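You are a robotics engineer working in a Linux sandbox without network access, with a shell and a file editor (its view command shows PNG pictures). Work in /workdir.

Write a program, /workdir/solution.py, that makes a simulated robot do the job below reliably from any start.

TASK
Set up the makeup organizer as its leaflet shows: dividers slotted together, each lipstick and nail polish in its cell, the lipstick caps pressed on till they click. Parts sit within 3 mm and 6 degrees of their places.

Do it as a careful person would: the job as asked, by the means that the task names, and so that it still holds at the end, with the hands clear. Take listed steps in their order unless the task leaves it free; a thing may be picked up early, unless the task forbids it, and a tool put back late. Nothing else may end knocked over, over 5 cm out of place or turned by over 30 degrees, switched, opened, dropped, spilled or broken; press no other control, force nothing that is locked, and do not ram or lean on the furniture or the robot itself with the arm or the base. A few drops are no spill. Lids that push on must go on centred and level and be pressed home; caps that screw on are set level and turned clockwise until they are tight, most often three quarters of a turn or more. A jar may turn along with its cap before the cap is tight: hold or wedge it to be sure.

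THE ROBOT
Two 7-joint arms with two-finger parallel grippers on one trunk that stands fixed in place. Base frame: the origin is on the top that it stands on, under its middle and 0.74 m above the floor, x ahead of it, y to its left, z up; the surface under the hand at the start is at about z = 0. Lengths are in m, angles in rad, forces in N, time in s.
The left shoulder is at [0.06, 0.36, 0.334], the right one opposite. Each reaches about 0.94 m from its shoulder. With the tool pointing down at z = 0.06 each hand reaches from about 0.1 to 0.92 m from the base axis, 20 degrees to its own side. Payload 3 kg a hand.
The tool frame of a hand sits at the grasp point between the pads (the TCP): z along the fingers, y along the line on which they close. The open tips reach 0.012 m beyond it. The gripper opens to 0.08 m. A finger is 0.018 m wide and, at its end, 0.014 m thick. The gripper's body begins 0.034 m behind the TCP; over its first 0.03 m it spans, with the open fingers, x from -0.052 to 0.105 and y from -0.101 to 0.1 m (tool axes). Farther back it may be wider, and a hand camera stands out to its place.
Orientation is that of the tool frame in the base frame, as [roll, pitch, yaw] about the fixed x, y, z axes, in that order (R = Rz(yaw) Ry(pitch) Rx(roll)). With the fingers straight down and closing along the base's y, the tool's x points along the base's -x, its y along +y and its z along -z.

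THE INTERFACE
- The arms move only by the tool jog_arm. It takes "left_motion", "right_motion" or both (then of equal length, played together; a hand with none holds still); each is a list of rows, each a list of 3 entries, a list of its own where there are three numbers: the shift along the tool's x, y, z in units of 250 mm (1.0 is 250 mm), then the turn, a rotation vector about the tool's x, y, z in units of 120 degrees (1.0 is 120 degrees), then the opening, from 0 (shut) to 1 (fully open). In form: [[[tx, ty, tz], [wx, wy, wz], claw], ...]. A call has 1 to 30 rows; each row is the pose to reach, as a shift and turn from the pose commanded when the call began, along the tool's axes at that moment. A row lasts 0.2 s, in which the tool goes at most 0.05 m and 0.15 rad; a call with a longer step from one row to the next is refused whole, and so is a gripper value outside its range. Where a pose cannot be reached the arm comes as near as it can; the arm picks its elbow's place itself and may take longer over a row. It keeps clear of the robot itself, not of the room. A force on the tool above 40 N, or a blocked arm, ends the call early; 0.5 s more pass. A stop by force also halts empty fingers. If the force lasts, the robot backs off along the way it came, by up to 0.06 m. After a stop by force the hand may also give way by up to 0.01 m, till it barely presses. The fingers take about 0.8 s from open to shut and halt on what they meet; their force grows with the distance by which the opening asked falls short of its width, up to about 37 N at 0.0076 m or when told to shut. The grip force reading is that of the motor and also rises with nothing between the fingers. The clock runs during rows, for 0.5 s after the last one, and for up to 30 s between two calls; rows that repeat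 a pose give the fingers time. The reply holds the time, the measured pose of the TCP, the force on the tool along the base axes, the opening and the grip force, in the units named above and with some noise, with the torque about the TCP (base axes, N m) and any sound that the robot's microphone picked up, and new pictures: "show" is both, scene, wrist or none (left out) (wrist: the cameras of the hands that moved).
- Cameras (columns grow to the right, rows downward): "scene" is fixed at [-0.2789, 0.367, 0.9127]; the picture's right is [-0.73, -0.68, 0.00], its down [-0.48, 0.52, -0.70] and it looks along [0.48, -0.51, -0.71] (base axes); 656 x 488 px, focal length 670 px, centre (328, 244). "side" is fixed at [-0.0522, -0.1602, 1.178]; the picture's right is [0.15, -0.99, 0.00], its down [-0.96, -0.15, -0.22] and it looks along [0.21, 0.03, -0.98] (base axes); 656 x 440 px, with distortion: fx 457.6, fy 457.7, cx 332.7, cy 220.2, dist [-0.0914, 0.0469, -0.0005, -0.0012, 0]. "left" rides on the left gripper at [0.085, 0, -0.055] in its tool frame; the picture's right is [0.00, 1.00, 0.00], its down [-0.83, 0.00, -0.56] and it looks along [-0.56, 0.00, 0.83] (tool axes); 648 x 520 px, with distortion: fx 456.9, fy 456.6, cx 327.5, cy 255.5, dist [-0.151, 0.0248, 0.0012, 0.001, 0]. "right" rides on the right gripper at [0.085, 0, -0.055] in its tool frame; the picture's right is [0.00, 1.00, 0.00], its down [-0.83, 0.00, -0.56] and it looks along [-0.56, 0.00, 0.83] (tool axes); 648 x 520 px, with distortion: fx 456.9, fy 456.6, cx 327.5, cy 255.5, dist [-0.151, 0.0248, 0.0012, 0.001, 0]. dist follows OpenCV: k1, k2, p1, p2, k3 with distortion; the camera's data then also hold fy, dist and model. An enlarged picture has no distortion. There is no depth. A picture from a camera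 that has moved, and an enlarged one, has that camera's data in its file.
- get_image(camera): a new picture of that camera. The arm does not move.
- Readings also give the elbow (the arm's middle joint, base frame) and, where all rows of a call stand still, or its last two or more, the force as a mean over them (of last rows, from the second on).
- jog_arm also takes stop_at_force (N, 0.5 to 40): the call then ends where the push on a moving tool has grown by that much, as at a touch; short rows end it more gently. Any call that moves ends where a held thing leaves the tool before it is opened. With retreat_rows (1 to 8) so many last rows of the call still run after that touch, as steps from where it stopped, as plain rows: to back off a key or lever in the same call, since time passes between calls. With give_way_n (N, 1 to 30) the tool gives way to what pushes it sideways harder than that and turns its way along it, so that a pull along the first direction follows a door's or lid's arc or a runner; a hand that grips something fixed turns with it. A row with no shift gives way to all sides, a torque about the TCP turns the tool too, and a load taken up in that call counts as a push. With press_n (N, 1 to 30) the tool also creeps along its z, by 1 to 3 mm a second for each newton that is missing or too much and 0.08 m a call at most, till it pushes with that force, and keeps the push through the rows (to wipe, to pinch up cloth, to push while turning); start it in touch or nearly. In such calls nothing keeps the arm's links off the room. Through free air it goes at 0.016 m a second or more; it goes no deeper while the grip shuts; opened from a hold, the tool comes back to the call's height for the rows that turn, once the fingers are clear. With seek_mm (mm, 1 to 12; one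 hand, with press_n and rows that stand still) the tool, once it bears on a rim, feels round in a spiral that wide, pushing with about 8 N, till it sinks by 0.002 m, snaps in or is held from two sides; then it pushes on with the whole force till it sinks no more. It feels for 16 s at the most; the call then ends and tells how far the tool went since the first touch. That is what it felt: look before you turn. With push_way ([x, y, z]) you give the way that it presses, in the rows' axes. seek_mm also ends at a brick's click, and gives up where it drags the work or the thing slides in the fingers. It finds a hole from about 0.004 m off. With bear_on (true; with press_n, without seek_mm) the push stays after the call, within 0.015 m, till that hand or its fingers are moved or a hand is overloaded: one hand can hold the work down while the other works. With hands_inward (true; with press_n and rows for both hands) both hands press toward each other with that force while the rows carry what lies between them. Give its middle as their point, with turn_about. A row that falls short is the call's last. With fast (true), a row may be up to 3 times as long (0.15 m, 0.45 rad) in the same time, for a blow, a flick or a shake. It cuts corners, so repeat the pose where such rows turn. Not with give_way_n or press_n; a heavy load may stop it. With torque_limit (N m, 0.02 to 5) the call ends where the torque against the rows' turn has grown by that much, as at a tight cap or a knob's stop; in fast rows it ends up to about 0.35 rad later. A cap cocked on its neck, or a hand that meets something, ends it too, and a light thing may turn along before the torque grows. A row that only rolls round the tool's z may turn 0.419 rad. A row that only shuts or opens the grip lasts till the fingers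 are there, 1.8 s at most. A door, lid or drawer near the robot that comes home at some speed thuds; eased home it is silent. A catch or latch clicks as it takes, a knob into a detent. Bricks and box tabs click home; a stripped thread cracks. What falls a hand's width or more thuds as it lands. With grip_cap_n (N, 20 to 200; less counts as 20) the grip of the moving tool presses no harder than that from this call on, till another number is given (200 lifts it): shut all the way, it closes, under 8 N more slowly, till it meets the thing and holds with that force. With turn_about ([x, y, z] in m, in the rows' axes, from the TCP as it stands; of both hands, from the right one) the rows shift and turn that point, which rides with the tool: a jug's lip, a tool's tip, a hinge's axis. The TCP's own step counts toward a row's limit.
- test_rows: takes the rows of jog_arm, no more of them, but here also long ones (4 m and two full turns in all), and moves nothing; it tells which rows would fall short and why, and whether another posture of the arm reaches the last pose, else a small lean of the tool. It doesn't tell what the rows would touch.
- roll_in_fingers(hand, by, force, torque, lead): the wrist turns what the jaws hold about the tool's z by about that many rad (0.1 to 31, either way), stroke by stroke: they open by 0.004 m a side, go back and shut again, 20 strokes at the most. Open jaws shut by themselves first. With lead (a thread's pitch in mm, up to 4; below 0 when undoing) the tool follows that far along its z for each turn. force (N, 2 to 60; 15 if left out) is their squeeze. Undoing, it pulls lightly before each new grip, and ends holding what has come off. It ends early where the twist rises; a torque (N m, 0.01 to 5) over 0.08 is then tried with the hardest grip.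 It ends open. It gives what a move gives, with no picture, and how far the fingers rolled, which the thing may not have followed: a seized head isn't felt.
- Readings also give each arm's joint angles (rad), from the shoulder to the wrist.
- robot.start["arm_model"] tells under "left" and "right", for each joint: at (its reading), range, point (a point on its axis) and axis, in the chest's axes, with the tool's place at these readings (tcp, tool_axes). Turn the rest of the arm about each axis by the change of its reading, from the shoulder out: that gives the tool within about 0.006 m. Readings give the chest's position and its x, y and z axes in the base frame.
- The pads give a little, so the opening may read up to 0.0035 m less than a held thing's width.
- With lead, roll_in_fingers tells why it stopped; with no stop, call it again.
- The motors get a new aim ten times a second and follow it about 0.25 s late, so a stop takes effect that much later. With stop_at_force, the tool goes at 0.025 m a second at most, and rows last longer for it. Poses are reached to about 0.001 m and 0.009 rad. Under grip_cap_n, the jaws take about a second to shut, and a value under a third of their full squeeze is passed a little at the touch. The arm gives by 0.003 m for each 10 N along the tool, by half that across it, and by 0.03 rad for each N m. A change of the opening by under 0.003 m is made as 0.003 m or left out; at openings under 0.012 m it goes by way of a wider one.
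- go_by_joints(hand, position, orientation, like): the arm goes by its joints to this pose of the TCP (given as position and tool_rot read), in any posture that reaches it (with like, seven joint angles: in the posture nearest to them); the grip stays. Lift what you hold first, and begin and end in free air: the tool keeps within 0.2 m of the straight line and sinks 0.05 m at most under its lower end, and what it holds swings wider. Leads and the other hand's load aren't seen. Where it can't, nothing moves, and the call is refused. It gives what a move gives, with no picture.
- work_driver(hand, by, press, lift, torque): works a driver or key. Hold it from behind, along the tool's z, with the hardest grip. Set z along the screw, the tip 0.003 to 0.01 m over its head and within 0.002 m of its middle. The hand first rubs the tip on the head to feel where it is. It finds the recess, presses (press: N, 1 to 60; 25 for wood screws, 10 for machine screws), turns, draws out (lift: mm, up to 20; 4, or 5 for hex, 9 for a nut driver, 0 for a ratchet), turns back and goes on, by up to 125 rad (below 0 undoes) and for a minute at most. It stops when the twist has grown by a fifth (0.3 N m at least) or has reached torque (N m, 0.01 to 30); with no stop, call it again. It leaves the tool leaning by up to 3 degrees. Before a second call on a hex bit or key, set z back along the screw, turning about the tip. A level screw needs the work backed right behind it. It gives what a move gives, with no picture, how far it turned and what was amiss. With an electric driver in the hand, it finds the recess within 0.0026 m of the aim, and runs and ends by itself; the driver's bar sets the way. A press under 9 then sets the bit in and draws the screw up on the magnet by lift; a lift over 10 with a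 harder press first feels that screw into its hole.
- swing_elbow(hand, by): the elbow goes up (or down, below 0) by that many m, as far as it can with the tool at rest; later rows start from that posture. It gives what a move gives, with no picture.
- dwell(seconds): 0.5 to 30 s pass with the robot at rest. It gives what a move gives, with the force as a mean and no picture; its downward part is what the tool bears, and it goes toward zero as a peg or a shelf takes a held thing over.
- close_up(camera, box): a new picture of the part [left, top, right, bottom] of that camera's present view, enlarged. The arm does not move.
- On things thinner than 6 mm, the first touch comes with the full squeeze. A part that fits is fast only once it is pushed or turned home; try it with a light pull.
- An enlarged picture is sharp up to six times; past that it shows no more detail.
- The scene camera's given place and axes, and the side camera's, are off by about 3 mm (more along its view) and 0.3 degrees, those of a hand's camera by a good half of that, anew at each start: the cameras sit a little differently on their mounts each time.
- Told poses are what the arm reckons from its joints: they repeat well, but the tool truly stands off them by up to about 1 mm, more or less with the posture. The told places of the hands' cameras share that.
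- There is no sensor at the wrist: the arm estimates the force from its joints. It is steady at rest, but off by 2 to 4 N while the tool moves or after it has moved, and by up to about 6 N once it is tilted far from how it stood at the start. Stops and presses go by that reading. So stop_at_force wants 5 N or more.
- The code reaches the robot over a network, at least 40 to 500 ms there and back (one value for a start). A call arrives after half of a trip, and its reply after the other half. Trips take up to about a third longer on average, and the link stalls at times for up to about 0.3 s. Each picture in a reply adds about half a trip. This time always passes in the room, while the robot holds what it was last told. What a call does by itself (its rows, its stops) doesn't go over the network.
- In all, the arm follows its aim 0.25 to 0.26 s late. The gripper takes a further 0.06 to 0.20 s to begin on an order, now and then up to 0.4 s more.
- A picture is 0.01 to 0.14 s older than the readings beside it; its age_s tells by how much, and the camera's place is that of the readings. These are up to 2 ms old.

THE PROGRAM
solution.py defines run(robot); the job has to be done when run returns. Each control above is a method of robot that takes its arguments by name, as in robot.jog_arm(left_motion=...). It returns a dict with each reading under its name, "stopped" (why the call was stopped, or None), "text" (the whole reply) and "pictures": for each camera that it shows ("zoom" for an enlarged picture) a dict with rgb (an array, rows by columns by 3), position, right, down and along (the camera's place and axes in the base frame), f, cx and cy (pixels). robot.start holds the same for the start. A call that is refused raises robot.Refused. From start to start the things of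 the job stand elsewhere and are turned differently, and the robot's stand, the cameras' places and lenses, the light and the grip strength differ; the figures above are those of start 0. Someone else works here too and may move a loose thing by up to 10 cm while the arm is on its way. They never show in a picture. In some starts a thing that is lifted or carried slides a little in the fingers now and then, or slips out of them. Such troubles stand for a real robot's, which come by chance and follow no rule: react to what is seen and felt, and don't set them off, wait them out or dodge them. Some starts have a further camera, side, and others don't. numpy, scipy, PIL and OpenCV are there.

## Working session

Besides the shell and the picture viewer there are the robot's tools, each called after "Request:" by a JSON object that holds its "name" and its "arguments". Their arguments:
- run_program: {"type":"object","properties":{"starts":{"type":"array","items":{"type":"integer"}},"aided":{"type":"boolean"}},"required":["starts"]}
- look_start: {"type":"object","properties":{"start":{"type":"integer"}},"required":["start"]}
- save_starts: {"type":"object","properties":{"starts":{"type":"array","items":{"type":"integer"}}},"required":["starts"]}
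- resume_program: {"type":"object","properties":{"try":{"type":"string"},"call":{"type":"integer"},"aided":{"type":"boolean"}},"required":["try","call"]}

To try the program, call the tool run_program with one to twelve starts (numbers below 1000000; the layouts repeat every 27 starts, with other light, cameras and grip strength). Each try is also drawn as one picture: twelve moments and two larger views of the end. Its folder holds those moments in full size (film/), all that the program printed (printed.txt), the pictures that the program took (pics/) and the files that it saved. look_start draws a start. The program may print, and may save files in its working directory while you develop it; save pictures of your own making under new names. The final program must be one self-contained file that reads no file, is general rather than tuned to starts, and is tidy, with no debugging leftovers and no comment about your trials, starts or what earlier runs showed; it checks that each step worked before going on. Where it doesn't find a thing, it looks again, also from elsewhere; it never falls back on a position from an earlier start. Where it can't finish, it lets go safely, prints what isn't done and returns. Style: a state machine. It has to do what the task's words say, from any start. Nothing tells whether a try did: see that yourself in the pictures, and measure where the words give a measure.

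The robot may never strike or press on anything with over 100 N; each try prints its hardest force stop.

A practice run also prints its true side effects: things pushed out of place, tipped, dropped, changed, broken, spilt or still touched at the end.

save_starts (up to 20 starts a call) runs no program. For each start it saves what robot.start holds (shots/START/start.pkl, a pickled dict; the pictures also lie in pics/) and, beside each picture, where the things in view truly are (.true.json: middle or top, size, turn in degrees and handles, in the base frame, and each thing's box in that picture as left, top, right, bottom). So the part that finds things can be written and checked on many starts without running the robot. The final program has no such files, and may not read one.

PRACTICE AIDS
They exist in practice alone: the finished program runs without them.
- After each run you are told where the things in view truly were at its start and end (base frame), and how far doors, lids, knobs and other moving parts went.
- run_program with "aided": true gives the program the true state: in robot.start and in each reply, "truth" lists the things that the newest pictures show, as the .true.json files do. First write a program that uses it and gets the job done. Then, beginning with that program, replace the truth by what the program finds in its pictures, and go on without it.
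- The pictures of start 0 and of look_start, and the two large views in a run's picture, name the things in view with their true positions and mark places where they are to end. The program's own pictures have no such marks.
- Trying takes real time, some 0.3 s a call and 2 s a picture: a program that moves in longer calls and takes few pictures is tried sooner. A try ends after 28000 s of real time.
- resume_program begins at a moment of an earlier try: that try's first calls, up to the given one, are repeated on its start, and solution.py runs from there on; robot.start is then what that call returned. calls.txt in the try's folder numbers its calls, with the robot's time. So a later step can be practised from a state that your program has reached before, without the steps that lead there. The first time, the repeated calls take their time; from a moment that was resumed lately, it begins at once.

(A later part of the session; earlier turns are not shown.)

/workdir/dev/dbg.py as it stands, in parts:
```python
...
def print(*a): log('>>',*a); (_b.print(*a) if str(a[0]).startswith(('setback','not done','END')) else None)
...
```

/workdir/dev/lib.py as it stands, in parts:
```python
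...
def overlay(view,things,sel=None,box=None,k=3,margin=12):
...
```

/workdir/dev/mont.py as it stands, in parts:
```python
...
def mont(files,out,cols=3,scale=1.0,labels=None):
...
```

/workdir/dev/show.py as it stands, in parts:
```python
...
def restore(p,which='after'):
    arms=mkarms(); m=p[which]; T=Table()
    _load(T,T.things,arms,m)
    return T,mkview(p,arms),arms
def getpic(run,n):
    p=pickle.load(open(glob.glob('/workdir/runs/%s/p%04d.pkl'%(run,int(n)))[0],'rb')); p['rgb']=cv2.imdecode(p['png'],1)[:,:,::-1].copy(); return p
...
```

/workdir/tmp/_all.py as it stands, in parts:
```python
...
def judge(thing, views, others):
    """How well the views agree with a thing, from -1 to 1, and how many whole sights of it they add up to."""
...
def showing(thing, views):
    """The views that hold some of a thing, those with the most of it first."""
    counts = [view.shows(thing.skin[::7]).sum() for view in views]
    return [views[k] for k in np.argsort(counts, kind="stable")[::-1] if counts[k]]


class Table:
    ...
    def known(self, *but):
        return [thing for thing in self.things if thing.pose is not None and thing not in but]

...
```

```bash
cd /workdir/dev; sed -n 275,282p src/f_find.py; sed -n 1,75p src/g_plan.py; cat src/c_drive.py
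```

```text
                normal, push = normal + slope.T @ weight @ slope, push + slope.T @ weight @ seen
                sightings.append((slope, seen))
        errors = np.linalg.solve(normal, push)
        arm.mount_error = arm.mount_error @ twist_pose(errors[:6])
        tray.pose = frame @ twist_pose(errors[6:]) @ inverse(frame) @ start
    if len(sightings) < max(4, len(views) - 1):
        return np.inf
    return max(norm((slope @ errors - seen)[:2]) for slope, seen in sightings)


# ---------------------------------------------------------------- where the parts belong, and how to get them there

COLUMNS = dict(zip(COLOURS, (-60, -20, 20, 60)))
CAP_SEAT, CAP_LOOSE = 35.8 * MM, 10 * MM
TOLERANCE = {LONG: (2.2 * MM, 3 * DEG), SHORT: (2.2 * MM, 4 * DEG), LIPSTICK: (2.3 * MM, 4 * DEG),
             POLISH: (2.9 * MM, 5 * DEG), CAP: (9 * MM, 10 * DEG)}


class Place:
    """A place in the tray, whose label is at -y. A cap's place is on the lipstick in that cell."""

    def __init__(self, table, kind, colour, x, y, yaws):
        self.table, self.kind, self.colour = table, kind, colour
        self.local, self.yaws = shift(x * MM, y * MM, SEAT[TRAY]), yaws
        self.parts = [part for part in table.parts if part.kind == kind and part.colour in (None, colour)]
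        self.lipstick = next((part for part in table.parts
                              if kind == CAP and (part.kind, part.colour) == (LIPSTICK, colour)), None)
        self.release_height = CAP_LOOSE if kind == CAP else 0
        self.name = "cap of the " + self.lipstick.name if kind == CAP else self.parts[0].name

    def poses(self):
        seat = self.table.tray.pose @ self.local
        if self.kind == CAP:
            seat = make_pose(apply(self.lipstick.pose, (0, 0, CAP_SEAT)), seat[:3, :3])
        return [seat @ turn(Z, yaw) for yaw in self.yaws]

    def filled(self):
        """A stand-in for what will be in this place."""
        thing = Thing(CAPPED if self.kind == CAP else self.kind, self.colour)
        thing.pose = self.table.tray.pose @ self.local @ turn(Z, self.yaws[0])
        return thing

    def nearest_pose(self, thing):
        """The pose in this place that a thing gets to with the least turn."""
        pose = min(self.poses(), key=lambda pose: norm(twist_between(pose, thing.pose)[3:]))
        return pose @ turn(Z, twist_between(pose, thing.pose)[5]) if thing.is_round else pose

    def miss(self, thing):
        """How far a thing is from this place: its middle in metres, and its turn in radians."""
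        pose = self.nearest_pose(thing)
        return norm(thing.middle - apply(pose, thing.shape.middle)), norm(twist_between(pose, thing.pose)[3:])

    def occupant(self):
        tray = self.table.tray
        if tray.pose is None or (self.kind == CAP and self.lipstick.base is not tray):
            return None
        return next((part for part in self.parts if part.base is tray and part in self.table.parts
                     and (np.array(self.miss(part)) < TOLERANCE[self.kind]).all()), None)

    def is_done(self):
        return self.lipstick.kind == CAPPED if self.kind == CAP else self.occupant() is not None


def leaflet_places(table):
    """The places in the order of the leaflet's steps."""
    return ([Place(table, LONG, None, 0, -4, (0, math.pi))]
            + [Place(table, SHORT, None, x, 0, (math.pi / 2,)) for x in (0, -40, 40)]
            + [Place(table, LIPSTICK, colour, x, -20, CIRCLE) for colour, x in COLUMNS.items()]
            + [Place(table, CAP, colour, x, -20, CIRCLE) for colour, x in COLUMNS.items()]
            + [Place(table, POLISH, colour, x, 16, CIRCLE[::6]) for colour, x in COLUMNS.items()])


HOVER = 0.085
PITCHES = np.radians([0, 12, -12, 25, -25, 38, -34, -39, 46, 52, 60])
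MOST_TILT = 62 * DEG
RELEASE_PLAY, FINGER_TIP, FINGER_HALF_WIDTH = 7 * MM, 12 * MM, 9 * MM
TABLE_MARGIN = 2.5 * MM
EASY_POSTURE, AWKWARD_POSTURE = 0.25, 2.2

# Where the fingers may take each kind: towards the camera and up from the foot, the width there (all mm), the cost.
GRIPS = {LONG: [(20, 28, 4, 0), (-20, 28, 4, 0.6), (58, 28, 4, 0.8)], SHORT: [(-18, 28, 4, 0), (18, 28, 4, 0.5)],
         LIPSTICK: [(0, 53, 17.8, 0), (0, 29, 23.6, 0.3)], POLISH: [(0, 54, 17.4, 0), (0, 65, 17.4, 0.3)],
         CAPPED: [(0, 63, 24, 0), (0, 29, 24, 0.3)],


# ---------------------------------------------------------------- moving and taking pictures

CAMERA_MOUNT = shift(0.085, 0, -0.055) @ turn(Y, -34.2 * DEG) @ turn(Z, 90 * DEG)
ROW_SHIFT, ROW_TURN, MOST_ROWS = 0.25, 120 * DEG, 30
FINE_PIXEL = 0.12 * MM


class Driver:
    """The robot's controls, in terms of poses."""

    def __init__(self, robot, table):
        self.robot = robot
        self.arms = [Arm(name, robot.start) for name in ("left", "right")]
        self.room = Room(self.arms, table)
        self.shunned = []
        self.reply = None
        self.take(robot.start)
        for arm in self.arms:
            arm.aim = arm.pose

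    def take(self, reply):
        self.reply = reply
        for arm in self.arms:
            arm.read(reply)
        for arm in self.arms:
            if arm.load is not None and arm.gap < 0.4 * arm.held_gap:
                dropped, arm.load, arm.aim = arm.load, None, arm.pose
                dropped.lose()
                raise Setback("the %s slipped out of the fingers" % dropped.name)

    @staticmethod
    def rows(arm, twists):
        return [[(twist[:3] / ROW_SHIFT).tolist(), (twist[3:] / ROW_TURN).tolist(), arm.opening / FULL_OPENING]
                for twist in twists]

    def jog(self, arm, goal, step=0.03, pause=0, **options):
        """Move straight to a pose, so far in each row. Tells whether the hand arrived."""
        twist = twist_between(arm.aim, goal)
        count = max(1, math.ceil(max(norm(twist[:3]) / step, norm(twist[3:]) / 0.12)))
        if count + pause > MOST_ROWS:
            return (self.jog(arm, arm.aim @ twist_pose(twist / 2), step, **options)
                    and self.jog(arm, goal, step, pause, **options))
        twists = [twist * min(k / count, 1) for k in range(1, count + pause + 1)]
        self.take(self.robot.jog_arm(**{arm.name + "_motion": self.rows(arm, twists)}, **options))
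        text = self.reply["text"]
        arrived = not self.reply["stopped"] and "out of reach" not in text
        if "on the row's line" in text:
            done = twist_between(arm.aim, arm.pose)[:3] @ twist[:3] / max(norm(twist[:3]) ** 2, 1e-12)
            arm.aim = arm.aim @ twist_pose(twist * np.clip(done, 0, 1))
        else:
            arm.aim = goal if arrived else arm.pose
        return arrived

    def feel(self, arm, goal, step, force):
        """Move slowly towards a pose till something pushes back. Tells whether the hand got there."""
        return self.jog(arm, goal, step, stop_at_force=force)

    def set_opening(self, arm, opening, **options):
        arm.opening = float(np.clip(opening, 0, FULL_OPENING))
        self.jog(arm, arm.aim, pause=2, **options)

    def travel(self, arm, joints):
        """Go through free air to a posture."""
        for attempt in range(3):
            if arm.is_near(joints, 2 * MM):
                return
            steps = Route(self.room, arm, joints, attempt).steps()
            if steps is None:
                break
            if all(self.go_by_joints(arm, step) for step in steps):
                return
        self.shunned.append((arm.name, joints))
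        raise Setback("the %s arm found no way" % arm.name)

    def go_by_joints(self, arm, joints):
        """Go to a nearby posture; where the robot will not, lead the tool the same way. Tells whether it is there."""
        pose = arm.tool_at(joints)
        try:
            self.take(self.robot.go_by_joints(
                hand=arm.name, position=pose[:3, 3].tolist(), like=joints.tolist(),
                orientation=Rotation.from_matrix(pose[:3, :3]).as_euler("xyz").tolist()))
            arrived = not self.reply["stopped"] and norm(arm.pose[:3, 3] - pose[:3, 3]) < 5 * MM
            arm.aim = pose if arrived else arm.pose
        except self.robot.Refused:
            arrived = all(self.jog(arm, between) for between in arm.tool_at(np.linspace(arm.joints, joints, 4)[1:]))
        return arrived and arm.is_near(joints, 0.06)

    def park(self, arm):
        if not arm.is_near(PARKED, 0.06):
            self.travel(arm, PARKED)

    def bring(self, arm, joints):
        """Get the other arm out of the way, then go to a posture."""
        self.park(self.room.other(arm))
        self.travel(arm, joints)

    def try_to_bring(self, arm, joints):
        load = arm.load
        try:
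            self.bring(arm, joints)
        except Setback:
            if arm.load is not load:
                raise
            return False
        return True

    def picture(self, arm):
        return self.view(arm, self.robot.get_image(camera=arm.name)["pictures"][arm.name])

    def close_up(self, view, points):
        """An enlarged picture of the part of a view, just taken, that holds these points."""
        pixels = np.clip(view.project(points), 0, view.size)
        low, high = pixels.min(0), pixels.max(0)
        share = max(((high - low + 30) / view.size).max(), FINE_PIXEL / view.pixel_size(points.mean(0)))
        half = view.size / 2 * min(share, 1)
        middle = np.clip((low + high) / 2, half, view.size - half)
        box = np.concatenate([middle - half, middle + half]).round().astype(int).tolist()
        return self.view(view.arm, self.robot.close_up(camera=view.arm.name, box=box)["pictures"]["zoom"])

    def view(self, arm, data):
        return View(data, arm, np.concatenate([TRUNK, arm.balls()[BALL_LINK <= 1], self.room.other(arm).balls()]))


def viewing_pose(point, distance, yaw, pitch):
    """The tool pose at which the hand's camera looks at a point; at 34 degrees of pitch it looks straight down."""
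    rotation = (turn(Z, yaw) @ TOOL_DOWN @ turn(Y, pitch) @ CAMERA_MOUNT)[:3, :3]
    return make_pose(point, rotation) @ shift(z=-distance) @ inverse(CAMERA_MOUNT)
```

```bash
cd /workdir/dev; cat src/e_see.py; ./lg 026_start37 0 100 | head -60
```

```text
# ---------------------------------------------------------------- pictures

# The hue in degrees, the saturation and the brightness of each material, all against the green mat.
PALETTE = {
    RED: ((-10, 10), (0.3, 9), (-9, 9)),
    PINK: ((14, 35), (0.3, 1.2), (-1.3, 9)),
    ORANGE: ((-55, -15), (0.36, 9), (-1.5, 9)),
    PURPLE: ((41, 76), (0.2, 9), (-9, 9)),
    GOLD: ((-84, -55), (0.3, 9), (-9, 9)),
    BLACK: ((-200, 200), (-9, 0.55), (-9, -0.85)),
    WOOD: ((-50, -14), (0.26, 0.95), (-9, 0.3)),
    DARK_WOOD: ((-35, 20), (0.15, 0.5), (-9, -0.25)),
    WHITE: ((-15, 50), (0.055, 0.25), (-0.75, 9)),
    LABEL: ((8, 36), (0.15, 0.55), (-9, -0.4))}
# A finger's tip and its root: from and to where they reach out from the pad and along the tool, and half their width.
FINGER_PARTS = np.array([(0, 16, -8, 10.6, 8.8), (4, 28, -40, -6, 11.5)]) * MM


def between(values, bounds, softness):
    return np.clip(np.minimum(values - bounds[0], bounds[1] - values) / softness + 0.5, 0, 1)


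def sample(image, pixels, method=cv2.INTER_LINEAR):
    """The values of an image at pixels; beyond its edges they are zero."""
    flat = np.clip(pixels.reshape(-1, 2), -10, 2000).astype(np.float32)
    padded = np.zeros((math.ceil(len(flat) / 1024) * 1024 or 1024, 2), np.float32)
    padded[:len(flat)] = flat
    values = cv2.remap(image, padded.reshape(-1, 1024, 2), None, method, borderMode=cv2.BORDER_CONSTANT)
    return values.reshape(len(padded), -1)[:len(flat)].reshape(pixels.shape[:-1] + image.shape[2:])


class View:
    """A picture from a hand's camera.

    The camera's place is reckoned from the tool's, so that what it sees and where the hand goes agree.
    For each pixel, `free` tells how far the sight is not blocked by the robot itself.
    """

    FAR = 20.0

    def __init__(self, data, arm, robot_balls):
        self.arm, self.tool = arm, arm.pose
        self.focal = np.array([data["f"], data.get("fy") or data["f"]])
        self.centre = np.array([data["cx"], data["cy"]])
        self.distortion = np.zeros(5) if data.get("dist") is None else np.array(data["dist"], float)
        smooth = cv2.GaussianBlur(np.ascontiguousarray(data["rgb"]).astype(np.float32), (0, 0), 0.7) + 8
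        light = smooth.mean(2, keepdims=True)
        self.tones = np.sqrt(np.concatenate([light, 9 * smooth * 80 / light], 2))
        self.size = np.array(smooth.shape[1::-1])
        self.free = np.full(smooth.shape[:2], self.FAR, np.float32)
        self.hide_balls(robot_balls)
        self.hide_fingers(arm.gap, 3 * MM if arm.load is None else 0)
        cv2.rectangle(self.free, (0, 0), self.size - 1, 0, 5)
        self.shares = self.sort_colours(np.log(smooth))

    def mat_tint(self, tints):
        """The mat's colour in this picture. A camera learns it from the table just in front of the robot."""
        rows, columns = np.nonzero(self.free[::6, ::6] == self.FAR)
        few = tints[6 * rows, 6 * columns]
        if self.arm.mat_tint is None:
            ground = self.at_height(6 * np.column_stack([columns, rows]), 0)
            self.arm.mat_tint = np.median(few[(abs(ground[:, X] - 0.27) < 0.17) & (abs(ground[:, Y]) < 0.6)], 0)
        green = few[norm(few[:, :2] - self.arm.mat_tint[:2]) < 0.04]
        return np.median(green, 0) if len(green) > 200 else self.arm.mat_tint

    def sort_colours(self, logs):
        """For each material, from 0 to 255, whether a pixel has its colour."""
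        tints = np.dstack([logs[..., 0] - logs[..., 1], logs[..., 2] - logs[..., 1], logs.mean(2)])
        red, blue, light = cv2.split(tints - self.mat_tint(tints))
        hue, saturation = np.degrees(np.arctan2(blue, red)), np.hypot(red, blue)
        shares = {material: between(hue, hues, 5) * between(saturation, strengths, 0.04) * between(light, lights, 0.2)
                  for material, (hues, strengths, lights) in PALETTE.items()}
        shares[MAT] = between(saturation, (-9, 0.05), 0.03) * between(light, (-1.1, 9), 0.3)
        return {material: (255 * share).astype(np.uint8) for material, share in shares.items()}

    def share(self, material, pixels):
        return sample(self.shares[material], pixels) / np.float32(255)

    def over_mat(self):
        """Which pixels lie within the convex hull of the mat and show nothing of the robot."""
        clear = self.free == self.FAR
        green = cv2.erode(((self.shares[MAT] > 200) & clear).astype(np.uint8), np.ones((5, 5)))
        _, labels, stats, _ = cv2.connectedComponentsWithStats(green)
        hull = ((stats[:, cv2.CC_STAT_AREA] > 1500)[labels] & (green > 0)).astype(np.uint8)
        if hull.any():
            cv2.fillConvexPoly(hull, cv2.convexHull(cv2.findNonZero(hull)), 1)
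        return clear & (hull > 0)

    def is_free(self, pixels, distances):
        return sample(self.free, pixels, cv2.INTER_NEAREST) > distances

    def shows(self, points):
        points = np.atleast_2d(points)
        return self.is_free(self.project(points), norm(points - self.eye))

    @property
    def pose(self):
        return self.tool @ CAMERA_MOUNT @ self.arm.mount_error

    @property
    def eye(self):
        return self.pose[:3, 3]

    def project(self, points):
        pose = self.pose
        local = (points - pose[:3, 3]) @ pose[:3, :3]
        flat = local[..., :2] / np.maximum(local[..., 2:], 1e-3)
        x, y = flat[..., 0], flat[..., 1]
        k1, k2, p1, p2, k3 = self.distortion
        square = x * x + y * y
        held = np.minimum(square, 1.5)
        scale = 1 + held * (k1 + held * (k2 + held * k3))
        bent = np.stack([x * scale + 2 * p1 * x * y + p2 * (square + 2 * x * x),
                         y * scale + p1 * (square + 2 * y * y) + 2 * p2 * x * y], -1)
        return np.where((square < 4)[..., None], bent, 10 * flat) * self.focal + self.centre

    def rays(self, pixels):
        flat = ((np.asarray(pixels, float) - self.centre) / self.focal).reshape(-1, 1, 2)
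        if self.distortion.any() and len(flat):
            flat = cv2.undistortPointsIter(flat, np.eye(3), self.distortion, None, None, (1, 8, 0))
        return unit(np.column_stack([flat[:, 0], np.ones(len(flat))])) @ self.pose[:3, :3].T

    def at_height(self, pixels, height):
        rays = self.rays(pixels)
        return self.eye + rays * ((height - self.eye[Z]) / np.minimum(rays[:, Z], -1e-3))[:, None]

    def pixel_size(self, point):
        return norm(point - self.eye) / self.focal[0]

    def hide(self, points, distance=0.0):
        outline = cv2.convexHull(np.clip(self.project(points), -5000, 5000).round().astype(np.int32))
        cv2.fillConvexPoly(self.free, outline, distance)

    def hide_balls(self, balls):
        pose = self.pose
        rim = rot(Z, np.arange(10) * math.pi / 5)[..., X] @ pose[:3, :3].T
        balls = balls[(balls[:, :3] - pose[:3, 3]) @ pose[:3, Z] > balls[:, 3] + 0.03]
        distances = norm(balls[:, :3] - pose[:3, 3]) - balls[:, 3]
        for k in np.argsort(-distances):
            self.hide(balls[k, :3] + rim * balls[k, 3] * 1.1, distances[k])

    def hide_fingers(self, gap, margin):
        for side, (inner, outer, low, high, half) in itertools.product((-1, 1), FINGER_PARTS):
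            box = [(-half - margin, side * (gap / 2 + inner - margin), low - margin),
                   (half + margin, side * (gap / 2 + outer + margin), high + margin)]
            self.hide(apply(self.tool, box_corners(np.array([box]))))


COARSE_PIXEL, SWELLING = 0.22 * MM, 0.12 * MM


class Outline:
    """The edges of a thing that a view shows, each with how the picture changes across it."""

    STEP = 0.5

    def __init__(self, thing, view, others, reach):
        self.view = view
        eye = view.eye
        pixel = view.pixel_size(thing.middle)
        points, directions, insets = thing.shape.edges(apply(inverse(thing.pose), eye),
                                                       max(4 * pixel, thing.shape.radius / 50))
        placed = apply(thing.pose, points)
        pixels = view.project(placed)
        along = view.project(apply(thing.pose, points + 1e-4 * directions)) - pixels
        keep = view.shows(placed) & (norm(along) > 0.25e-4 / pixel)
        points, placed, pixels, along = (points + insets)[keep], placed[keep], pixels[keep], along[keep]
        things, normals = [thing] + others, unit(along)[:, ::-1] * (1, -1)
        visible = cast_all(things, eye, unit(placed - eye))[0] > norm(placed - eye) - 0.4 * MM
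        (depth, material, face), (depth_after, material_after, face_after) = (
            cast_all(things, eye, view.rays(pixels + side * 0.2 * normals)) for side in (-1, 1))
        steps_back = abs(depth - depth_after) > 2 * MM
        keep = visible & ((material != material_after) | (face != face_after) | steps_back)
        self.points, self.normals = points[keep], normals[keep]
        self.pixels = view.project(apply(thing.pose, self.points))
        self.swelling = (np.sign(depth_after - depth) * steps_back)[keep] / pixel
        self.trust = min(1, pixel / COARSE_PIXEL) ** 3 / 4
        self.leeway = max(0.75, 0.18 * MM / pixel)
        self.offsets = np.arange(-round(reach) - 2, round(reach) + 2.1, self.STEP)
        self.strength = self.edge_strength(norm(placed[keep] - eye))

    def edge_strength(self, distances):
        along = self.normals[:, ::-1] * (1, -1)
        steps = np.concatenate([self.offsets[:1] - self.STEP, self.offsets, self.offsets[-1:] + self.STEP])
        line = self.pixels[:, None] + steps[:, None] * self.normals[:, None]
        tones = sum(sample(self.view.tones, line + k * along[:, None]) for k in (-1.5, 0, 1.5)) / 3
        change = norm(tones[:, 2:] - tones[:, :-2]) * self.view.is_free(line[:, 1:-1], distances[:, None])
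        return change ** 2 / (change.max(1, keepdims=True) ** 2 + 0.35 ** 2)

    def travel(self, pose):
        """How far each point lies along its normal with the thing at another pose, in pixels."""
        return ((self.view.project(apply(pose, self.points)) - self.pixels) * self.normals).sum(1)

    def pull(self, travel, width):
        """For each point, the way to the edge near it and how much that edge counts."""
        away = self.offsets - travel[:, None]
        weights = self.strength ** 1.5 * np.exp(-0.5 * (away / width) ** 2)
        total = weights.sum(1) + 1e-9
        return (weights * away).sum(1) / total, total / (total + 0.3)

    def support(self, travel):
        """For each point, from 0 to 1, whether the picture has an edge right there."""
        return (self.strength * (abs(self.offsets - travel[:, None]) <= self.leeway)).max(1)


def fit_edges(thing, views, others, spread, frame=None, reach=2.5 * MM):
    """Move a thing till its edges lie on those in the views, and tell the share of them that do.

    The spread says how far it may be off along and about the frame's axes. A seventh number lets the whole outline
    swell or shrink a little, so that its blur is not taken for distance. The thing keeps how sure the six are.
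    """
    frame = shift(*thing.middle) if frame is None else frame
    start = inverse(frame) @ thing.pose
    spread, twist = np.append(spread, SWELLING), np.zeros(6)
    pixel = min(view.pixel_size(thing.middle) for view in views)
    for search in (max(reach / pixel, 3), 3):
        outlines = [Outline(thing, view, others, search * pixel / view.pixel_size(thing.middle)) for view in views]
        outlines = [outline for outline in outlines if len(outline.points) > 5]
        if not outlines:
            return 0.0
        nudged = [frame @ twist_pose(twist + step) @ start for step in 1e-5 * np.eye(6)]
        slopes = [np.column_stack([outline.travel(pose) / 1e-5 for pose in nudged] + [outline.swelling])
                  for outline in outlines]
        change = np.zeros(7)
        for width in np.repeat(np.geomspace(search / 2, 1.0, 6), 3):
            information, push = np.diag(spread ** -2), -(np.append(twist, 0) + change) / spread ** 2
            for outline, slope in zip(outlines, slopes):
                way, weight = outline.pull(slope @ change, width)
                weighted = slope.T * weight * outline.trust
                information += weighted @ slope
                push += weighted @ way
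            change += np.linalg.solve(information, push) * min(2.0, 1 + 1 / width ** 2)
        twist += change[:6]
        thing.pose = frame @ twist_pose(twist) @ start
    thing.covariance = np.linalg.inv(information)[:6, :6]
    support = np.concatenate([outline.support(slope @ change) for outline, slope in zip(outlines, slopes)])
    upright = np.concatenate([abs(outline.normals[:, X]) > 0.7 for outline in outlines])
    weights = np.where(upright, *(min(1, 16 / max(1, these.sum())) for these in (upright, ~upright)))
    return support @ weights / max(8, weights.sum())


class Likeness:
    """How much better a view's colours agree with a thing than with what lies behind it."""

    def __init__(self, thing, view, others, grid):
        self.view, self.main = view, thing.shape.materials[0]
        eye, middle = view.eye, thing.middle
        sideways = unit(np.cross(middle - eye, (0.8, 0.6, 0)))
        steps = np.linspace(-1.2, 1.2, grid) * thing.shape.radius
        points = middle + steps[:, None, None] * sideways + steps[:, None] * unit(np.cross(middle - eye, sideways))
        rays = unit(points - eye).reshape(-1, 3)
        depth, materials, _ = thing.cast(eye, rays)
        inside = np.isfinite(depth)
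        around = cv2.erode(np.minimum(depth, 9).reshape(grid, grid), np.ones((grid // 20 * 2 + 1,) * 2)).ravel()
        keep = around < 9
        rays, inside, materials = rays[keep], inside[keep], materials[keep]
        depth = np.where(inside, depth[keep], around[keep])
        depth_behind, behind, _ = cast_all(others, eye, rays)
        stands_out = (behind != materials) & ~((behind == DARK_WOOD) & (materials == WOOD))
        keep = np.where(inside, (depth < depth_behind + 1 * MM) & stands_out, behind == MAT)
        self.whole = max(1, inside.sum())
        self.points = (eye + rays * depth[:, None])[keep]
        self.materials, self.behind = np.where(inside, materials, -1)[keep], behind[keep]

    def scores(self, shifts=np.zeros((1, 3))):
        """For each shift of the thing, the evidence for it and the most that there could be."""
        view = self.view
        points = self.points + shifts[:, None]
        pixels = view.project(points)
        shown = view.is_free(pixels, norm(points - view.eye))
        evidence = np.zeros(shown.shape)
        for material, behind in set(zip(self.materials, self.behind)):
            these = (self.materials == material) & (self.behind == behind)
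            if material < 0:
                evidence[:, these] = -view.share(self.main, pixels[:, these])
            else:
                own = view.share(material, pixels[:, these])
                bare = np.maximum(view.share(MAT, pixels[:, these]), view.share(behind, pixels[:, these]))
                evidence[:, these] = 0.1 + 0.9 * own - 1.1 * (1 - own) * bare
        return (evidence * shown).sum(1), shown[:, self.materials >= 0].sum(1)


def judge(thing, views, others):
    """How well the views agree with a thing, from -1 to 1, and how many whole sights of it they add up to."""
    evidence = possible = sights = 0
    for view in views:
        likeness = Likeness(thing, view, others, 51)
        scores, most = likeness.scores(shift_grid(2.5 * view.pixel_size(thing.middle), 1))
        best = scores.argmax()
        evidence, possible, sights = evidence + scores[best], possible + most[best], sights + most[best] / likeness.whole
    return evidence / max(1, possible), sights


def shift_grid(reach, count):
    steps = np.linspace(-reach, reach, 2 * count + 1)
    return np.array([(x, y, 0) for x in steps for y in steps])


def match_colours(thing, views, others, poses, shifts, grid=41):
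    """Put a thing at the best of these poses, each tried with all the shifts."""
    best = (-np.inf, thing.pose)
    for thing.pose in poses:
        scores = sum(Likeness(thing, view, others, grid).scores(shifts)[0] for view in views) - norm(shifts)
        if scores.max() > best[0]:
            best = (scores.max(), shift(*shifts[scores.argmax()]) @ thing.pose)
    thing.pose = best[1]
SURVEY #0 [0s]
CHOOSE #24 [35s]
CALIBRATE #24 [35s]
48 cal right 7 0.94 [0.2 0.8 1.1](-0.02 -0.10 -0.06)
CHOOSE #48 [83s]
CALIBRATE #48 [83s]
74 cal left 7 0.39 [0.4 1.9 -3.8](-0.15 0.01 -0.16)
CHOOSE #74 [125s]
APPROACH #74 [125s] long divider right tilt 0
#75 130.5 jog r p[375.2 -684.9 349.4] F[0.5, 0.4, 1.6] gap 21.8/0
83 fit rack s=0.79 d[3.7 -0.9 0.9](0.0)
83 fit long divider s=0.29 d[-0.3 -0.7 0.2](-0.3) vs [-111.2 45.5 0.2] tilt 0/0
83 LOST long divider
83 >> setback: the long divider is not where it was
RECOVER #83 [145s]
CHOOSE #83 [145s]
SEARCH #83 [145s]
```

```bash
cd /workdir/dev; cat show.py | head -70; cat t20.py | head -60; ls /workdir/runs/026_start37 | head -40; ./lg 026_start37 0 140 'picture|LOST|FOUND' | head; grep -n picture /workdir/runs/026_start37/log.txt | head -30 | tr '\n' ' '
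```

```text
from lib import *
import sys
_d=open('/workdir/dev/dbg.py').read(); exec(_d[_d.index('def _load'):_d.index('def _resume')])
def restore(p,which='after'):
    arms=mkarms(); m=p[which]; T=Table()
    _load(T,T.things,arms,m)
    return T,mkview(p,arms),arms
def getpic(run,n):
    p=pickle.load(open(glob.glob('/workdir/runs/%s/p%04d.pkl'%(run,int(n)))[0],'rb')); p['rgb']=cv2.imdecode(p['png'],1)[:,:,::-1].copy(); return p
if __name__=='__main__':
    ims=[];labs=[]; run=sys.argv[1]
    for a in sys.argv[2:]:
        if '_' in a: run=a; continue
        a=a.split(':'); n=a[0].rstrip('br'); p=getpic(run,n); T,v,arms=restore(p,'before' if 'b' in a[0] else 'after')
        box=tuple(map(int,a[1].split(','))) if len(a)>1 else (0,0,648,520)
        ims.append(overlay(v,[] if 'r' in a[0] else [t for t in T.known() if t.kind!=LEAFLET],box=box,k=700/(box[2]-box[0]))); labs.append(a[0]+' '+p['tag'])
    mont(ims,'/workdir/tmp/m.png',min(len(ims),2 if len(ims)<5 else 3),1 if len(ims)<5 else 0.75,labs)
from show import *
from show import _load
S=np.array([1e3,1e3,1e3,57.3,57.3,57.3])
def allpics(run):
    return [int(f[-8:-4]) for f in sorted(glob.glob('/workdir/runs/%s/p*.pkl'%run))]
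def recal(run):
    arms=mkarms(); vs=[]
    for n in allpics(run):
        p=getpic(run,n)
        if p['tag'] not in('survey','calibrate'): break
        v=mkview(p,arms); last=p
        if p['tag']=='calibrate': vs.append(v)
    T=restore(last)[0]
    for n,a in arms.items():
        e=calibrate(a,[v for v in vs if v.arm is a],T); print(n,'%.2fmm'%(e*1e3),twist_between(np.eye(4),a.mount_error)*S,T.tray.middle*1e3,heading(T.tray.pose[:3,0])/DEG)
    return {n:a.mount_error for n,a in arms.items()}
IMS=[]
if __name__=='__main__':
  run=sys.argv[1]; M=recal(run); hold=None
  for n in allpics(run):
    p=getpic(run,n)
    if p['tag']=='approach': hold=None
    if p['tag'] not in('carry','insert') or n>int(sys.argv[2]): continue
    for k in M: p['before']['arms'][k]=(M[k],)+p['before']['arms'][k][1:]
    T,v,arms=restore(p,'before'); a=v.arm; th=a.load
    th.hold=th.local if hold is None else hold; h0=th.hold
    t0=time.time(); s=T.measure_held(th,v); hold=th.hold
    if str(n) in sys.argv[3:]: IMS.append(overlay(v,T.known(T.leaflet),[th],k=500,margin=25))
    c=[t for t in p['truth'] if t['name']==th.name]
    t=min(c,key=lambda t:norm(np.array(t['centre'])-th.middle)) if c else None
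    print(n,p['tag'][0],a.name[0],th.name[-9:],'s=%.2f %.1fs'%(s,time.time()-t0),(apply(th.local,th.shape.middle)*1e3).round(1),t and ((apply(th.local,th.shape.middle)-apply(inverse(a.pose),t['centre']))*1e3).round(1),'tilt %.1f'%(math.acos(th.pose[2,2])/DEG),t and t['tilt'],'SLIP'*(hold is not h0))
  if IMS: cv2.imwrite('/workdir/tmp/m.png',np.hstack([cv2.copyMakeBorder(i,0,510-len(i),0,6,0) for i in IMS]))
calls.txt
film
film.png
log.txt
p0006.pkl
p0008.pkl
p0011.pkl
p0018.pkl
p0021.pkl
p0024.pkl
p0029.pkl
p0032.pkl
p0035.pkl
p0039.pkl
p0042.pkl
p0045.pkl
p0048.pkl
p0055.pkl
p0058.pkl
p0061.pkl
p0065.pkl
p0068.pkl
p0071.pkl
p0074.pkl
p0083.pkl
p0090.pkl
p0092.pkl
p0097.pkl
p0102.pkl
p0107.pkl
p0110.pkl
p0113.pkl
p0117.pkl
p0124.pkl
p0127.pkl
p0136.pkl
p0143.pkl
p0146.pkl
p0148.pkl
p0152.pkl
83 LOST long divider
2:    #6 picture 3:    #8 picture 4:    #11 picture 5:    #18 picture 6:    #21 picture 7:    #24 picture 10:    #29 picture 11:    #32 picture 12:    #35 picture 13:    #39 picture 14:    #42 picture 15:    #45 picture 16:    #48 picture 20:    #55 picture 21:    #58 picture 22:    #61 picture 23:    #65 picture 24:    #68 picture 25:    #71 picture 26:    #74 picture 31:    #83 picture 39:    #90 picture 40:    #92 picture 41:    #97 picture 42:    #102 picture 43:    #107 picture 44:    #110 picture 45:    #113 picture 46:    #117 picture 47:    #124 picture 
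```

```bash
cd /workdir/dev; python3 show.py 026_start37 21 24 83b 83r
```

```text
(no output)
```

View /workdir/tmp/m.png

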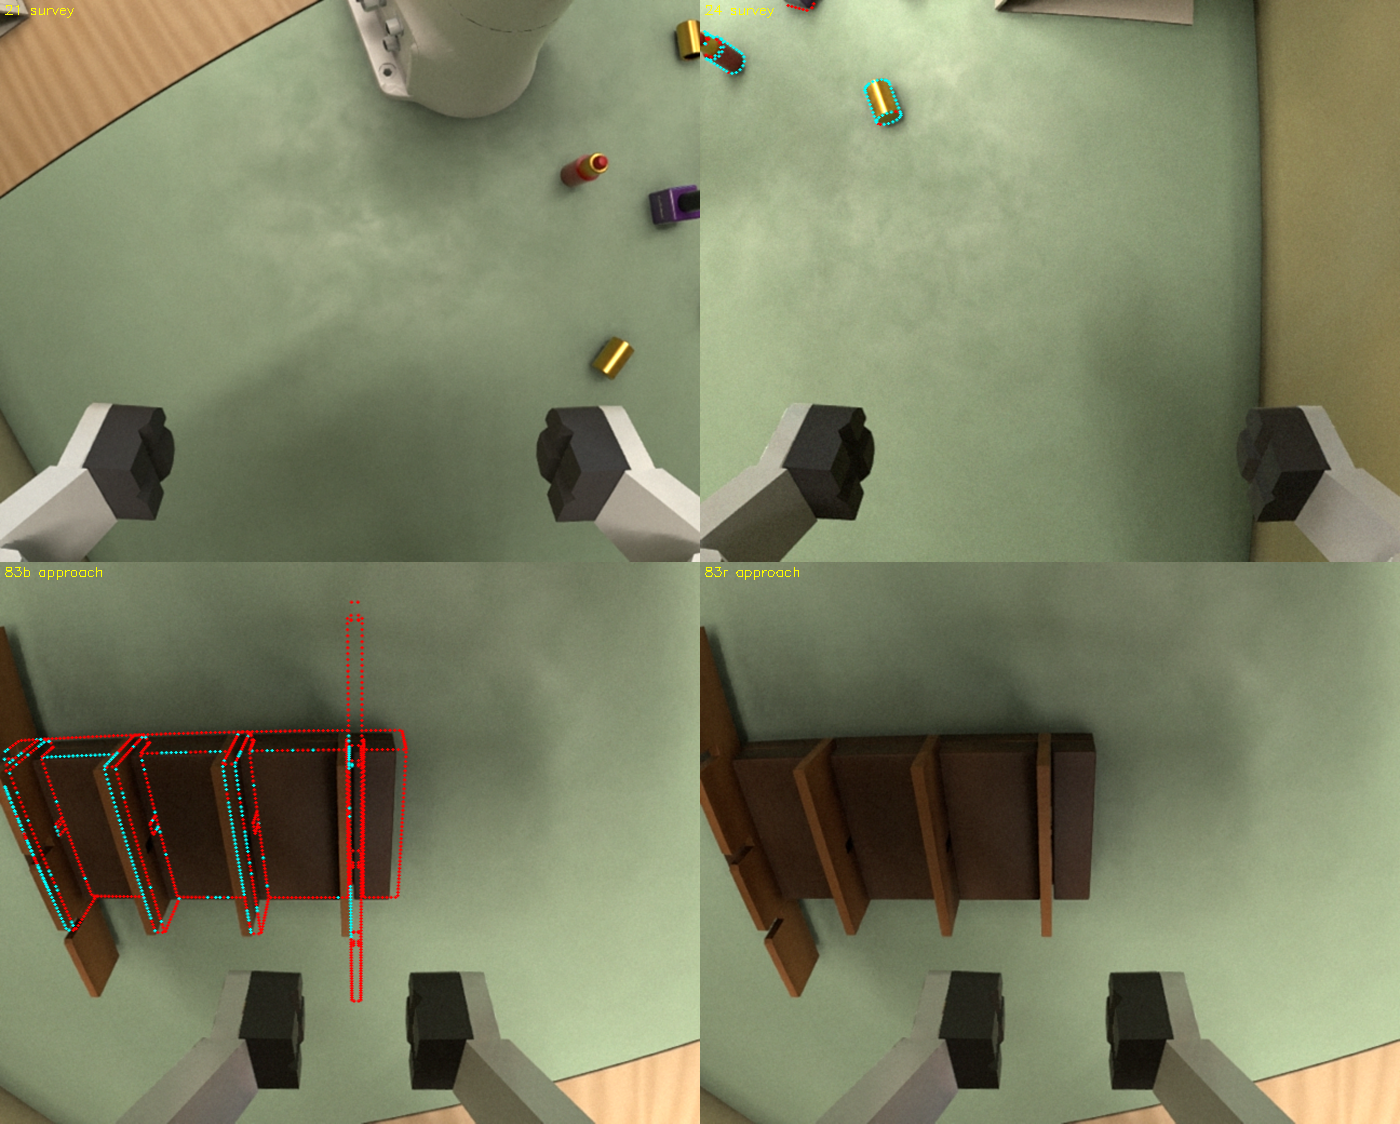

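```bash
cd /workdir/dev; python3 show.py 026_start37 6r 8r 11r 18r
```

```text
(no output)
```

View /workdir/tmp/m.png

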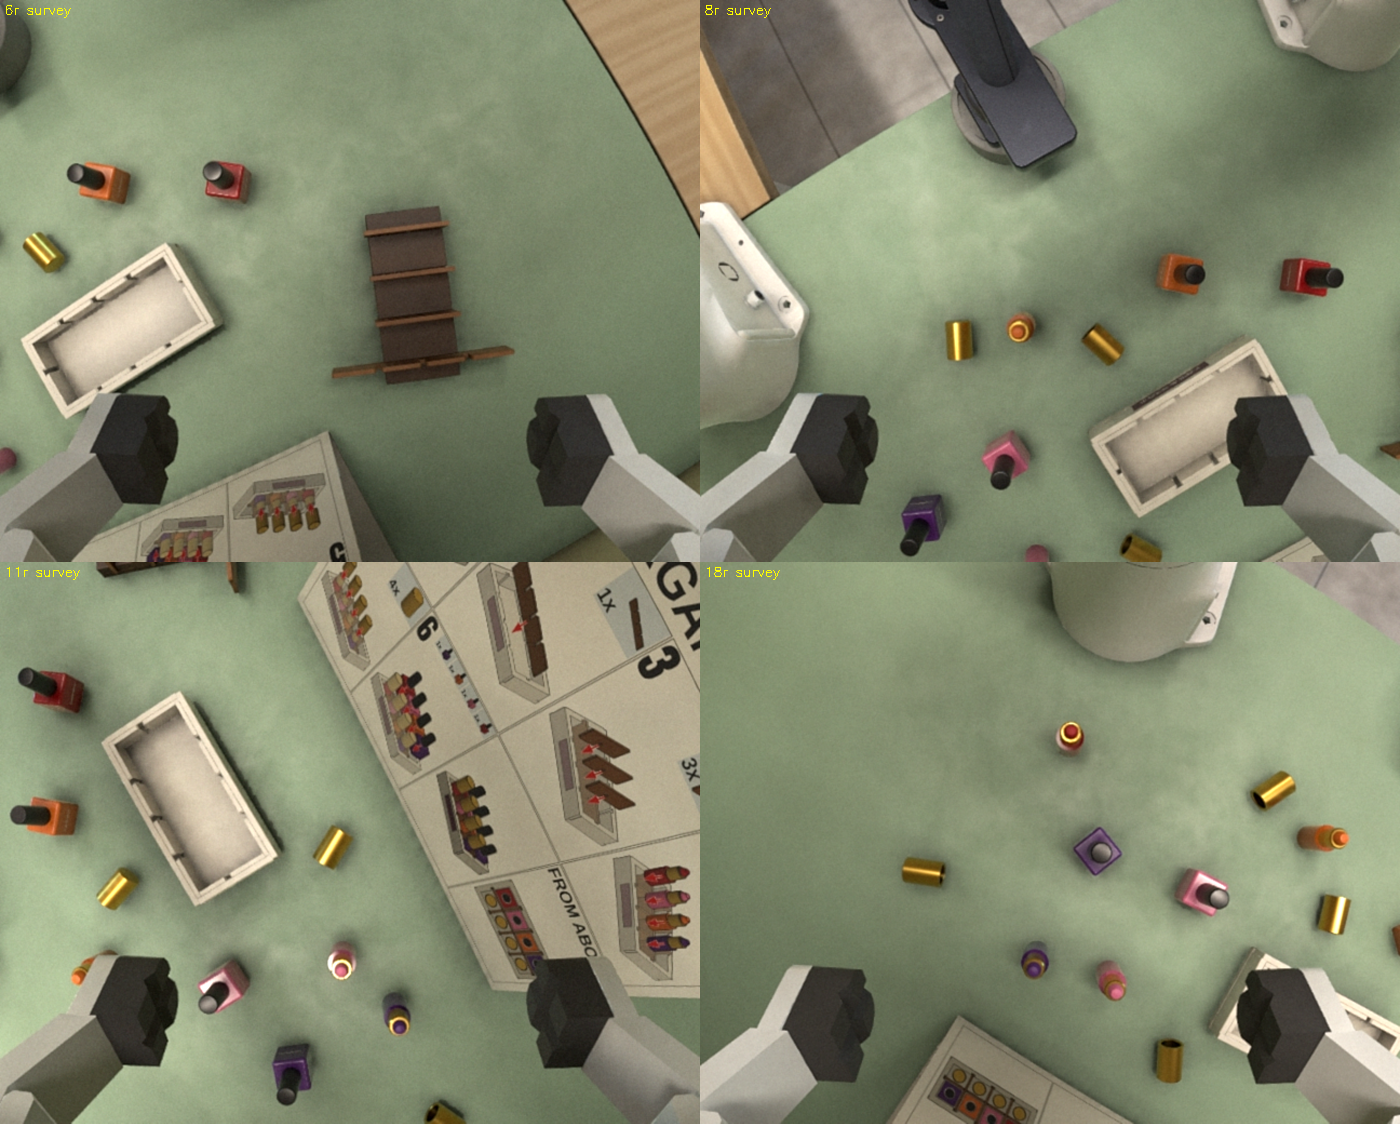

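```bash
cd /workdir/dev; grep -n -B3 "LOST" /workdir/runs/026_start{40,38,35}/log.txt | grep -E "LOST|picture" | cut -c1-120; grep -h LOST /workdir/runs/0{19,22}*/log.txt | sort | uniq -c
```

```text
/workdir/runs/026_start40/log.txt-320-    #249 picture
/workdir/runs/026_start40/log.txt:321:      LOST leaflet
/workdir/runs/026_start38/log.txt-515-    #431 picture
/workdir/runs/026_start38/log.txt:516:      LOST tray
/workdir/runs/026_start38/log.txt:517:      LOST lipstick cap
/workdir/runs/026_start35/log.txt-465-    #375 picture
/workdir/runs/026_start35/log.txt:466:      LOST purple lipstick
      6       LOST lipstick cap
      1       LOST orange nail polish
      1       LOST pink nail polish
      1       LOST tray
```

```bash
cd /workdir/dev; cat > /tmp/a.py <<'EOF'
from t20 import *
ims=[];labs=[]
for run,n in (('026_start40',249),('026_start38',431),('026_start35',375)):
    p=getpic(run,n); T,v,arms=restore(p,'before')
    ims.append(overlay(v,T.known(),box=(0,0,648,520),k=1.05)); labs.append(run+' '+p['tag'])
    for t in T.known():
        if t.base is None:
            l,s=judge(t,showing(t,[v]),T.known(t))
            if s>0.1: print(run,t.name,'%.2f %.2f'%(l,s))
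mont(ims,'/workdir/tmp/m.png',2,1,labs)
EOF
export OMP_NUM_THREADS=1; ./py /tmp/a.py
```

```text
026_start40 leaflet -0.04 0.53
026_start40 tray 0.24 0.34
026_start40 red nail polish 0.17 0.21
026_start40 orange nail polish 0.81 1.00
026_start40 pink lipstick 0.56 1.00
026_start40 orange lipstick 0.88 0.85
026_start40 purple lipstick 0.82 0.66
026_start38 tray -0.06 0.67
026_start38 red nail polish 0.89 0.44
026_start38 orange nail polish 0.87 0.92
026_start38 lipstick cap 0.46 0.97
026_start38 lipstick cap -1.00 1.00
026_start38 lipstick cap 0.67 0.12
026_start35 tray 0.38 0.27
026_start35 rack 0.35 0.64
026_start35 red nail polish 0.64 1.00
026_start35 purple lipstick -0.08 1.00
026_start35 lipstick cap 0.74 1.00
```

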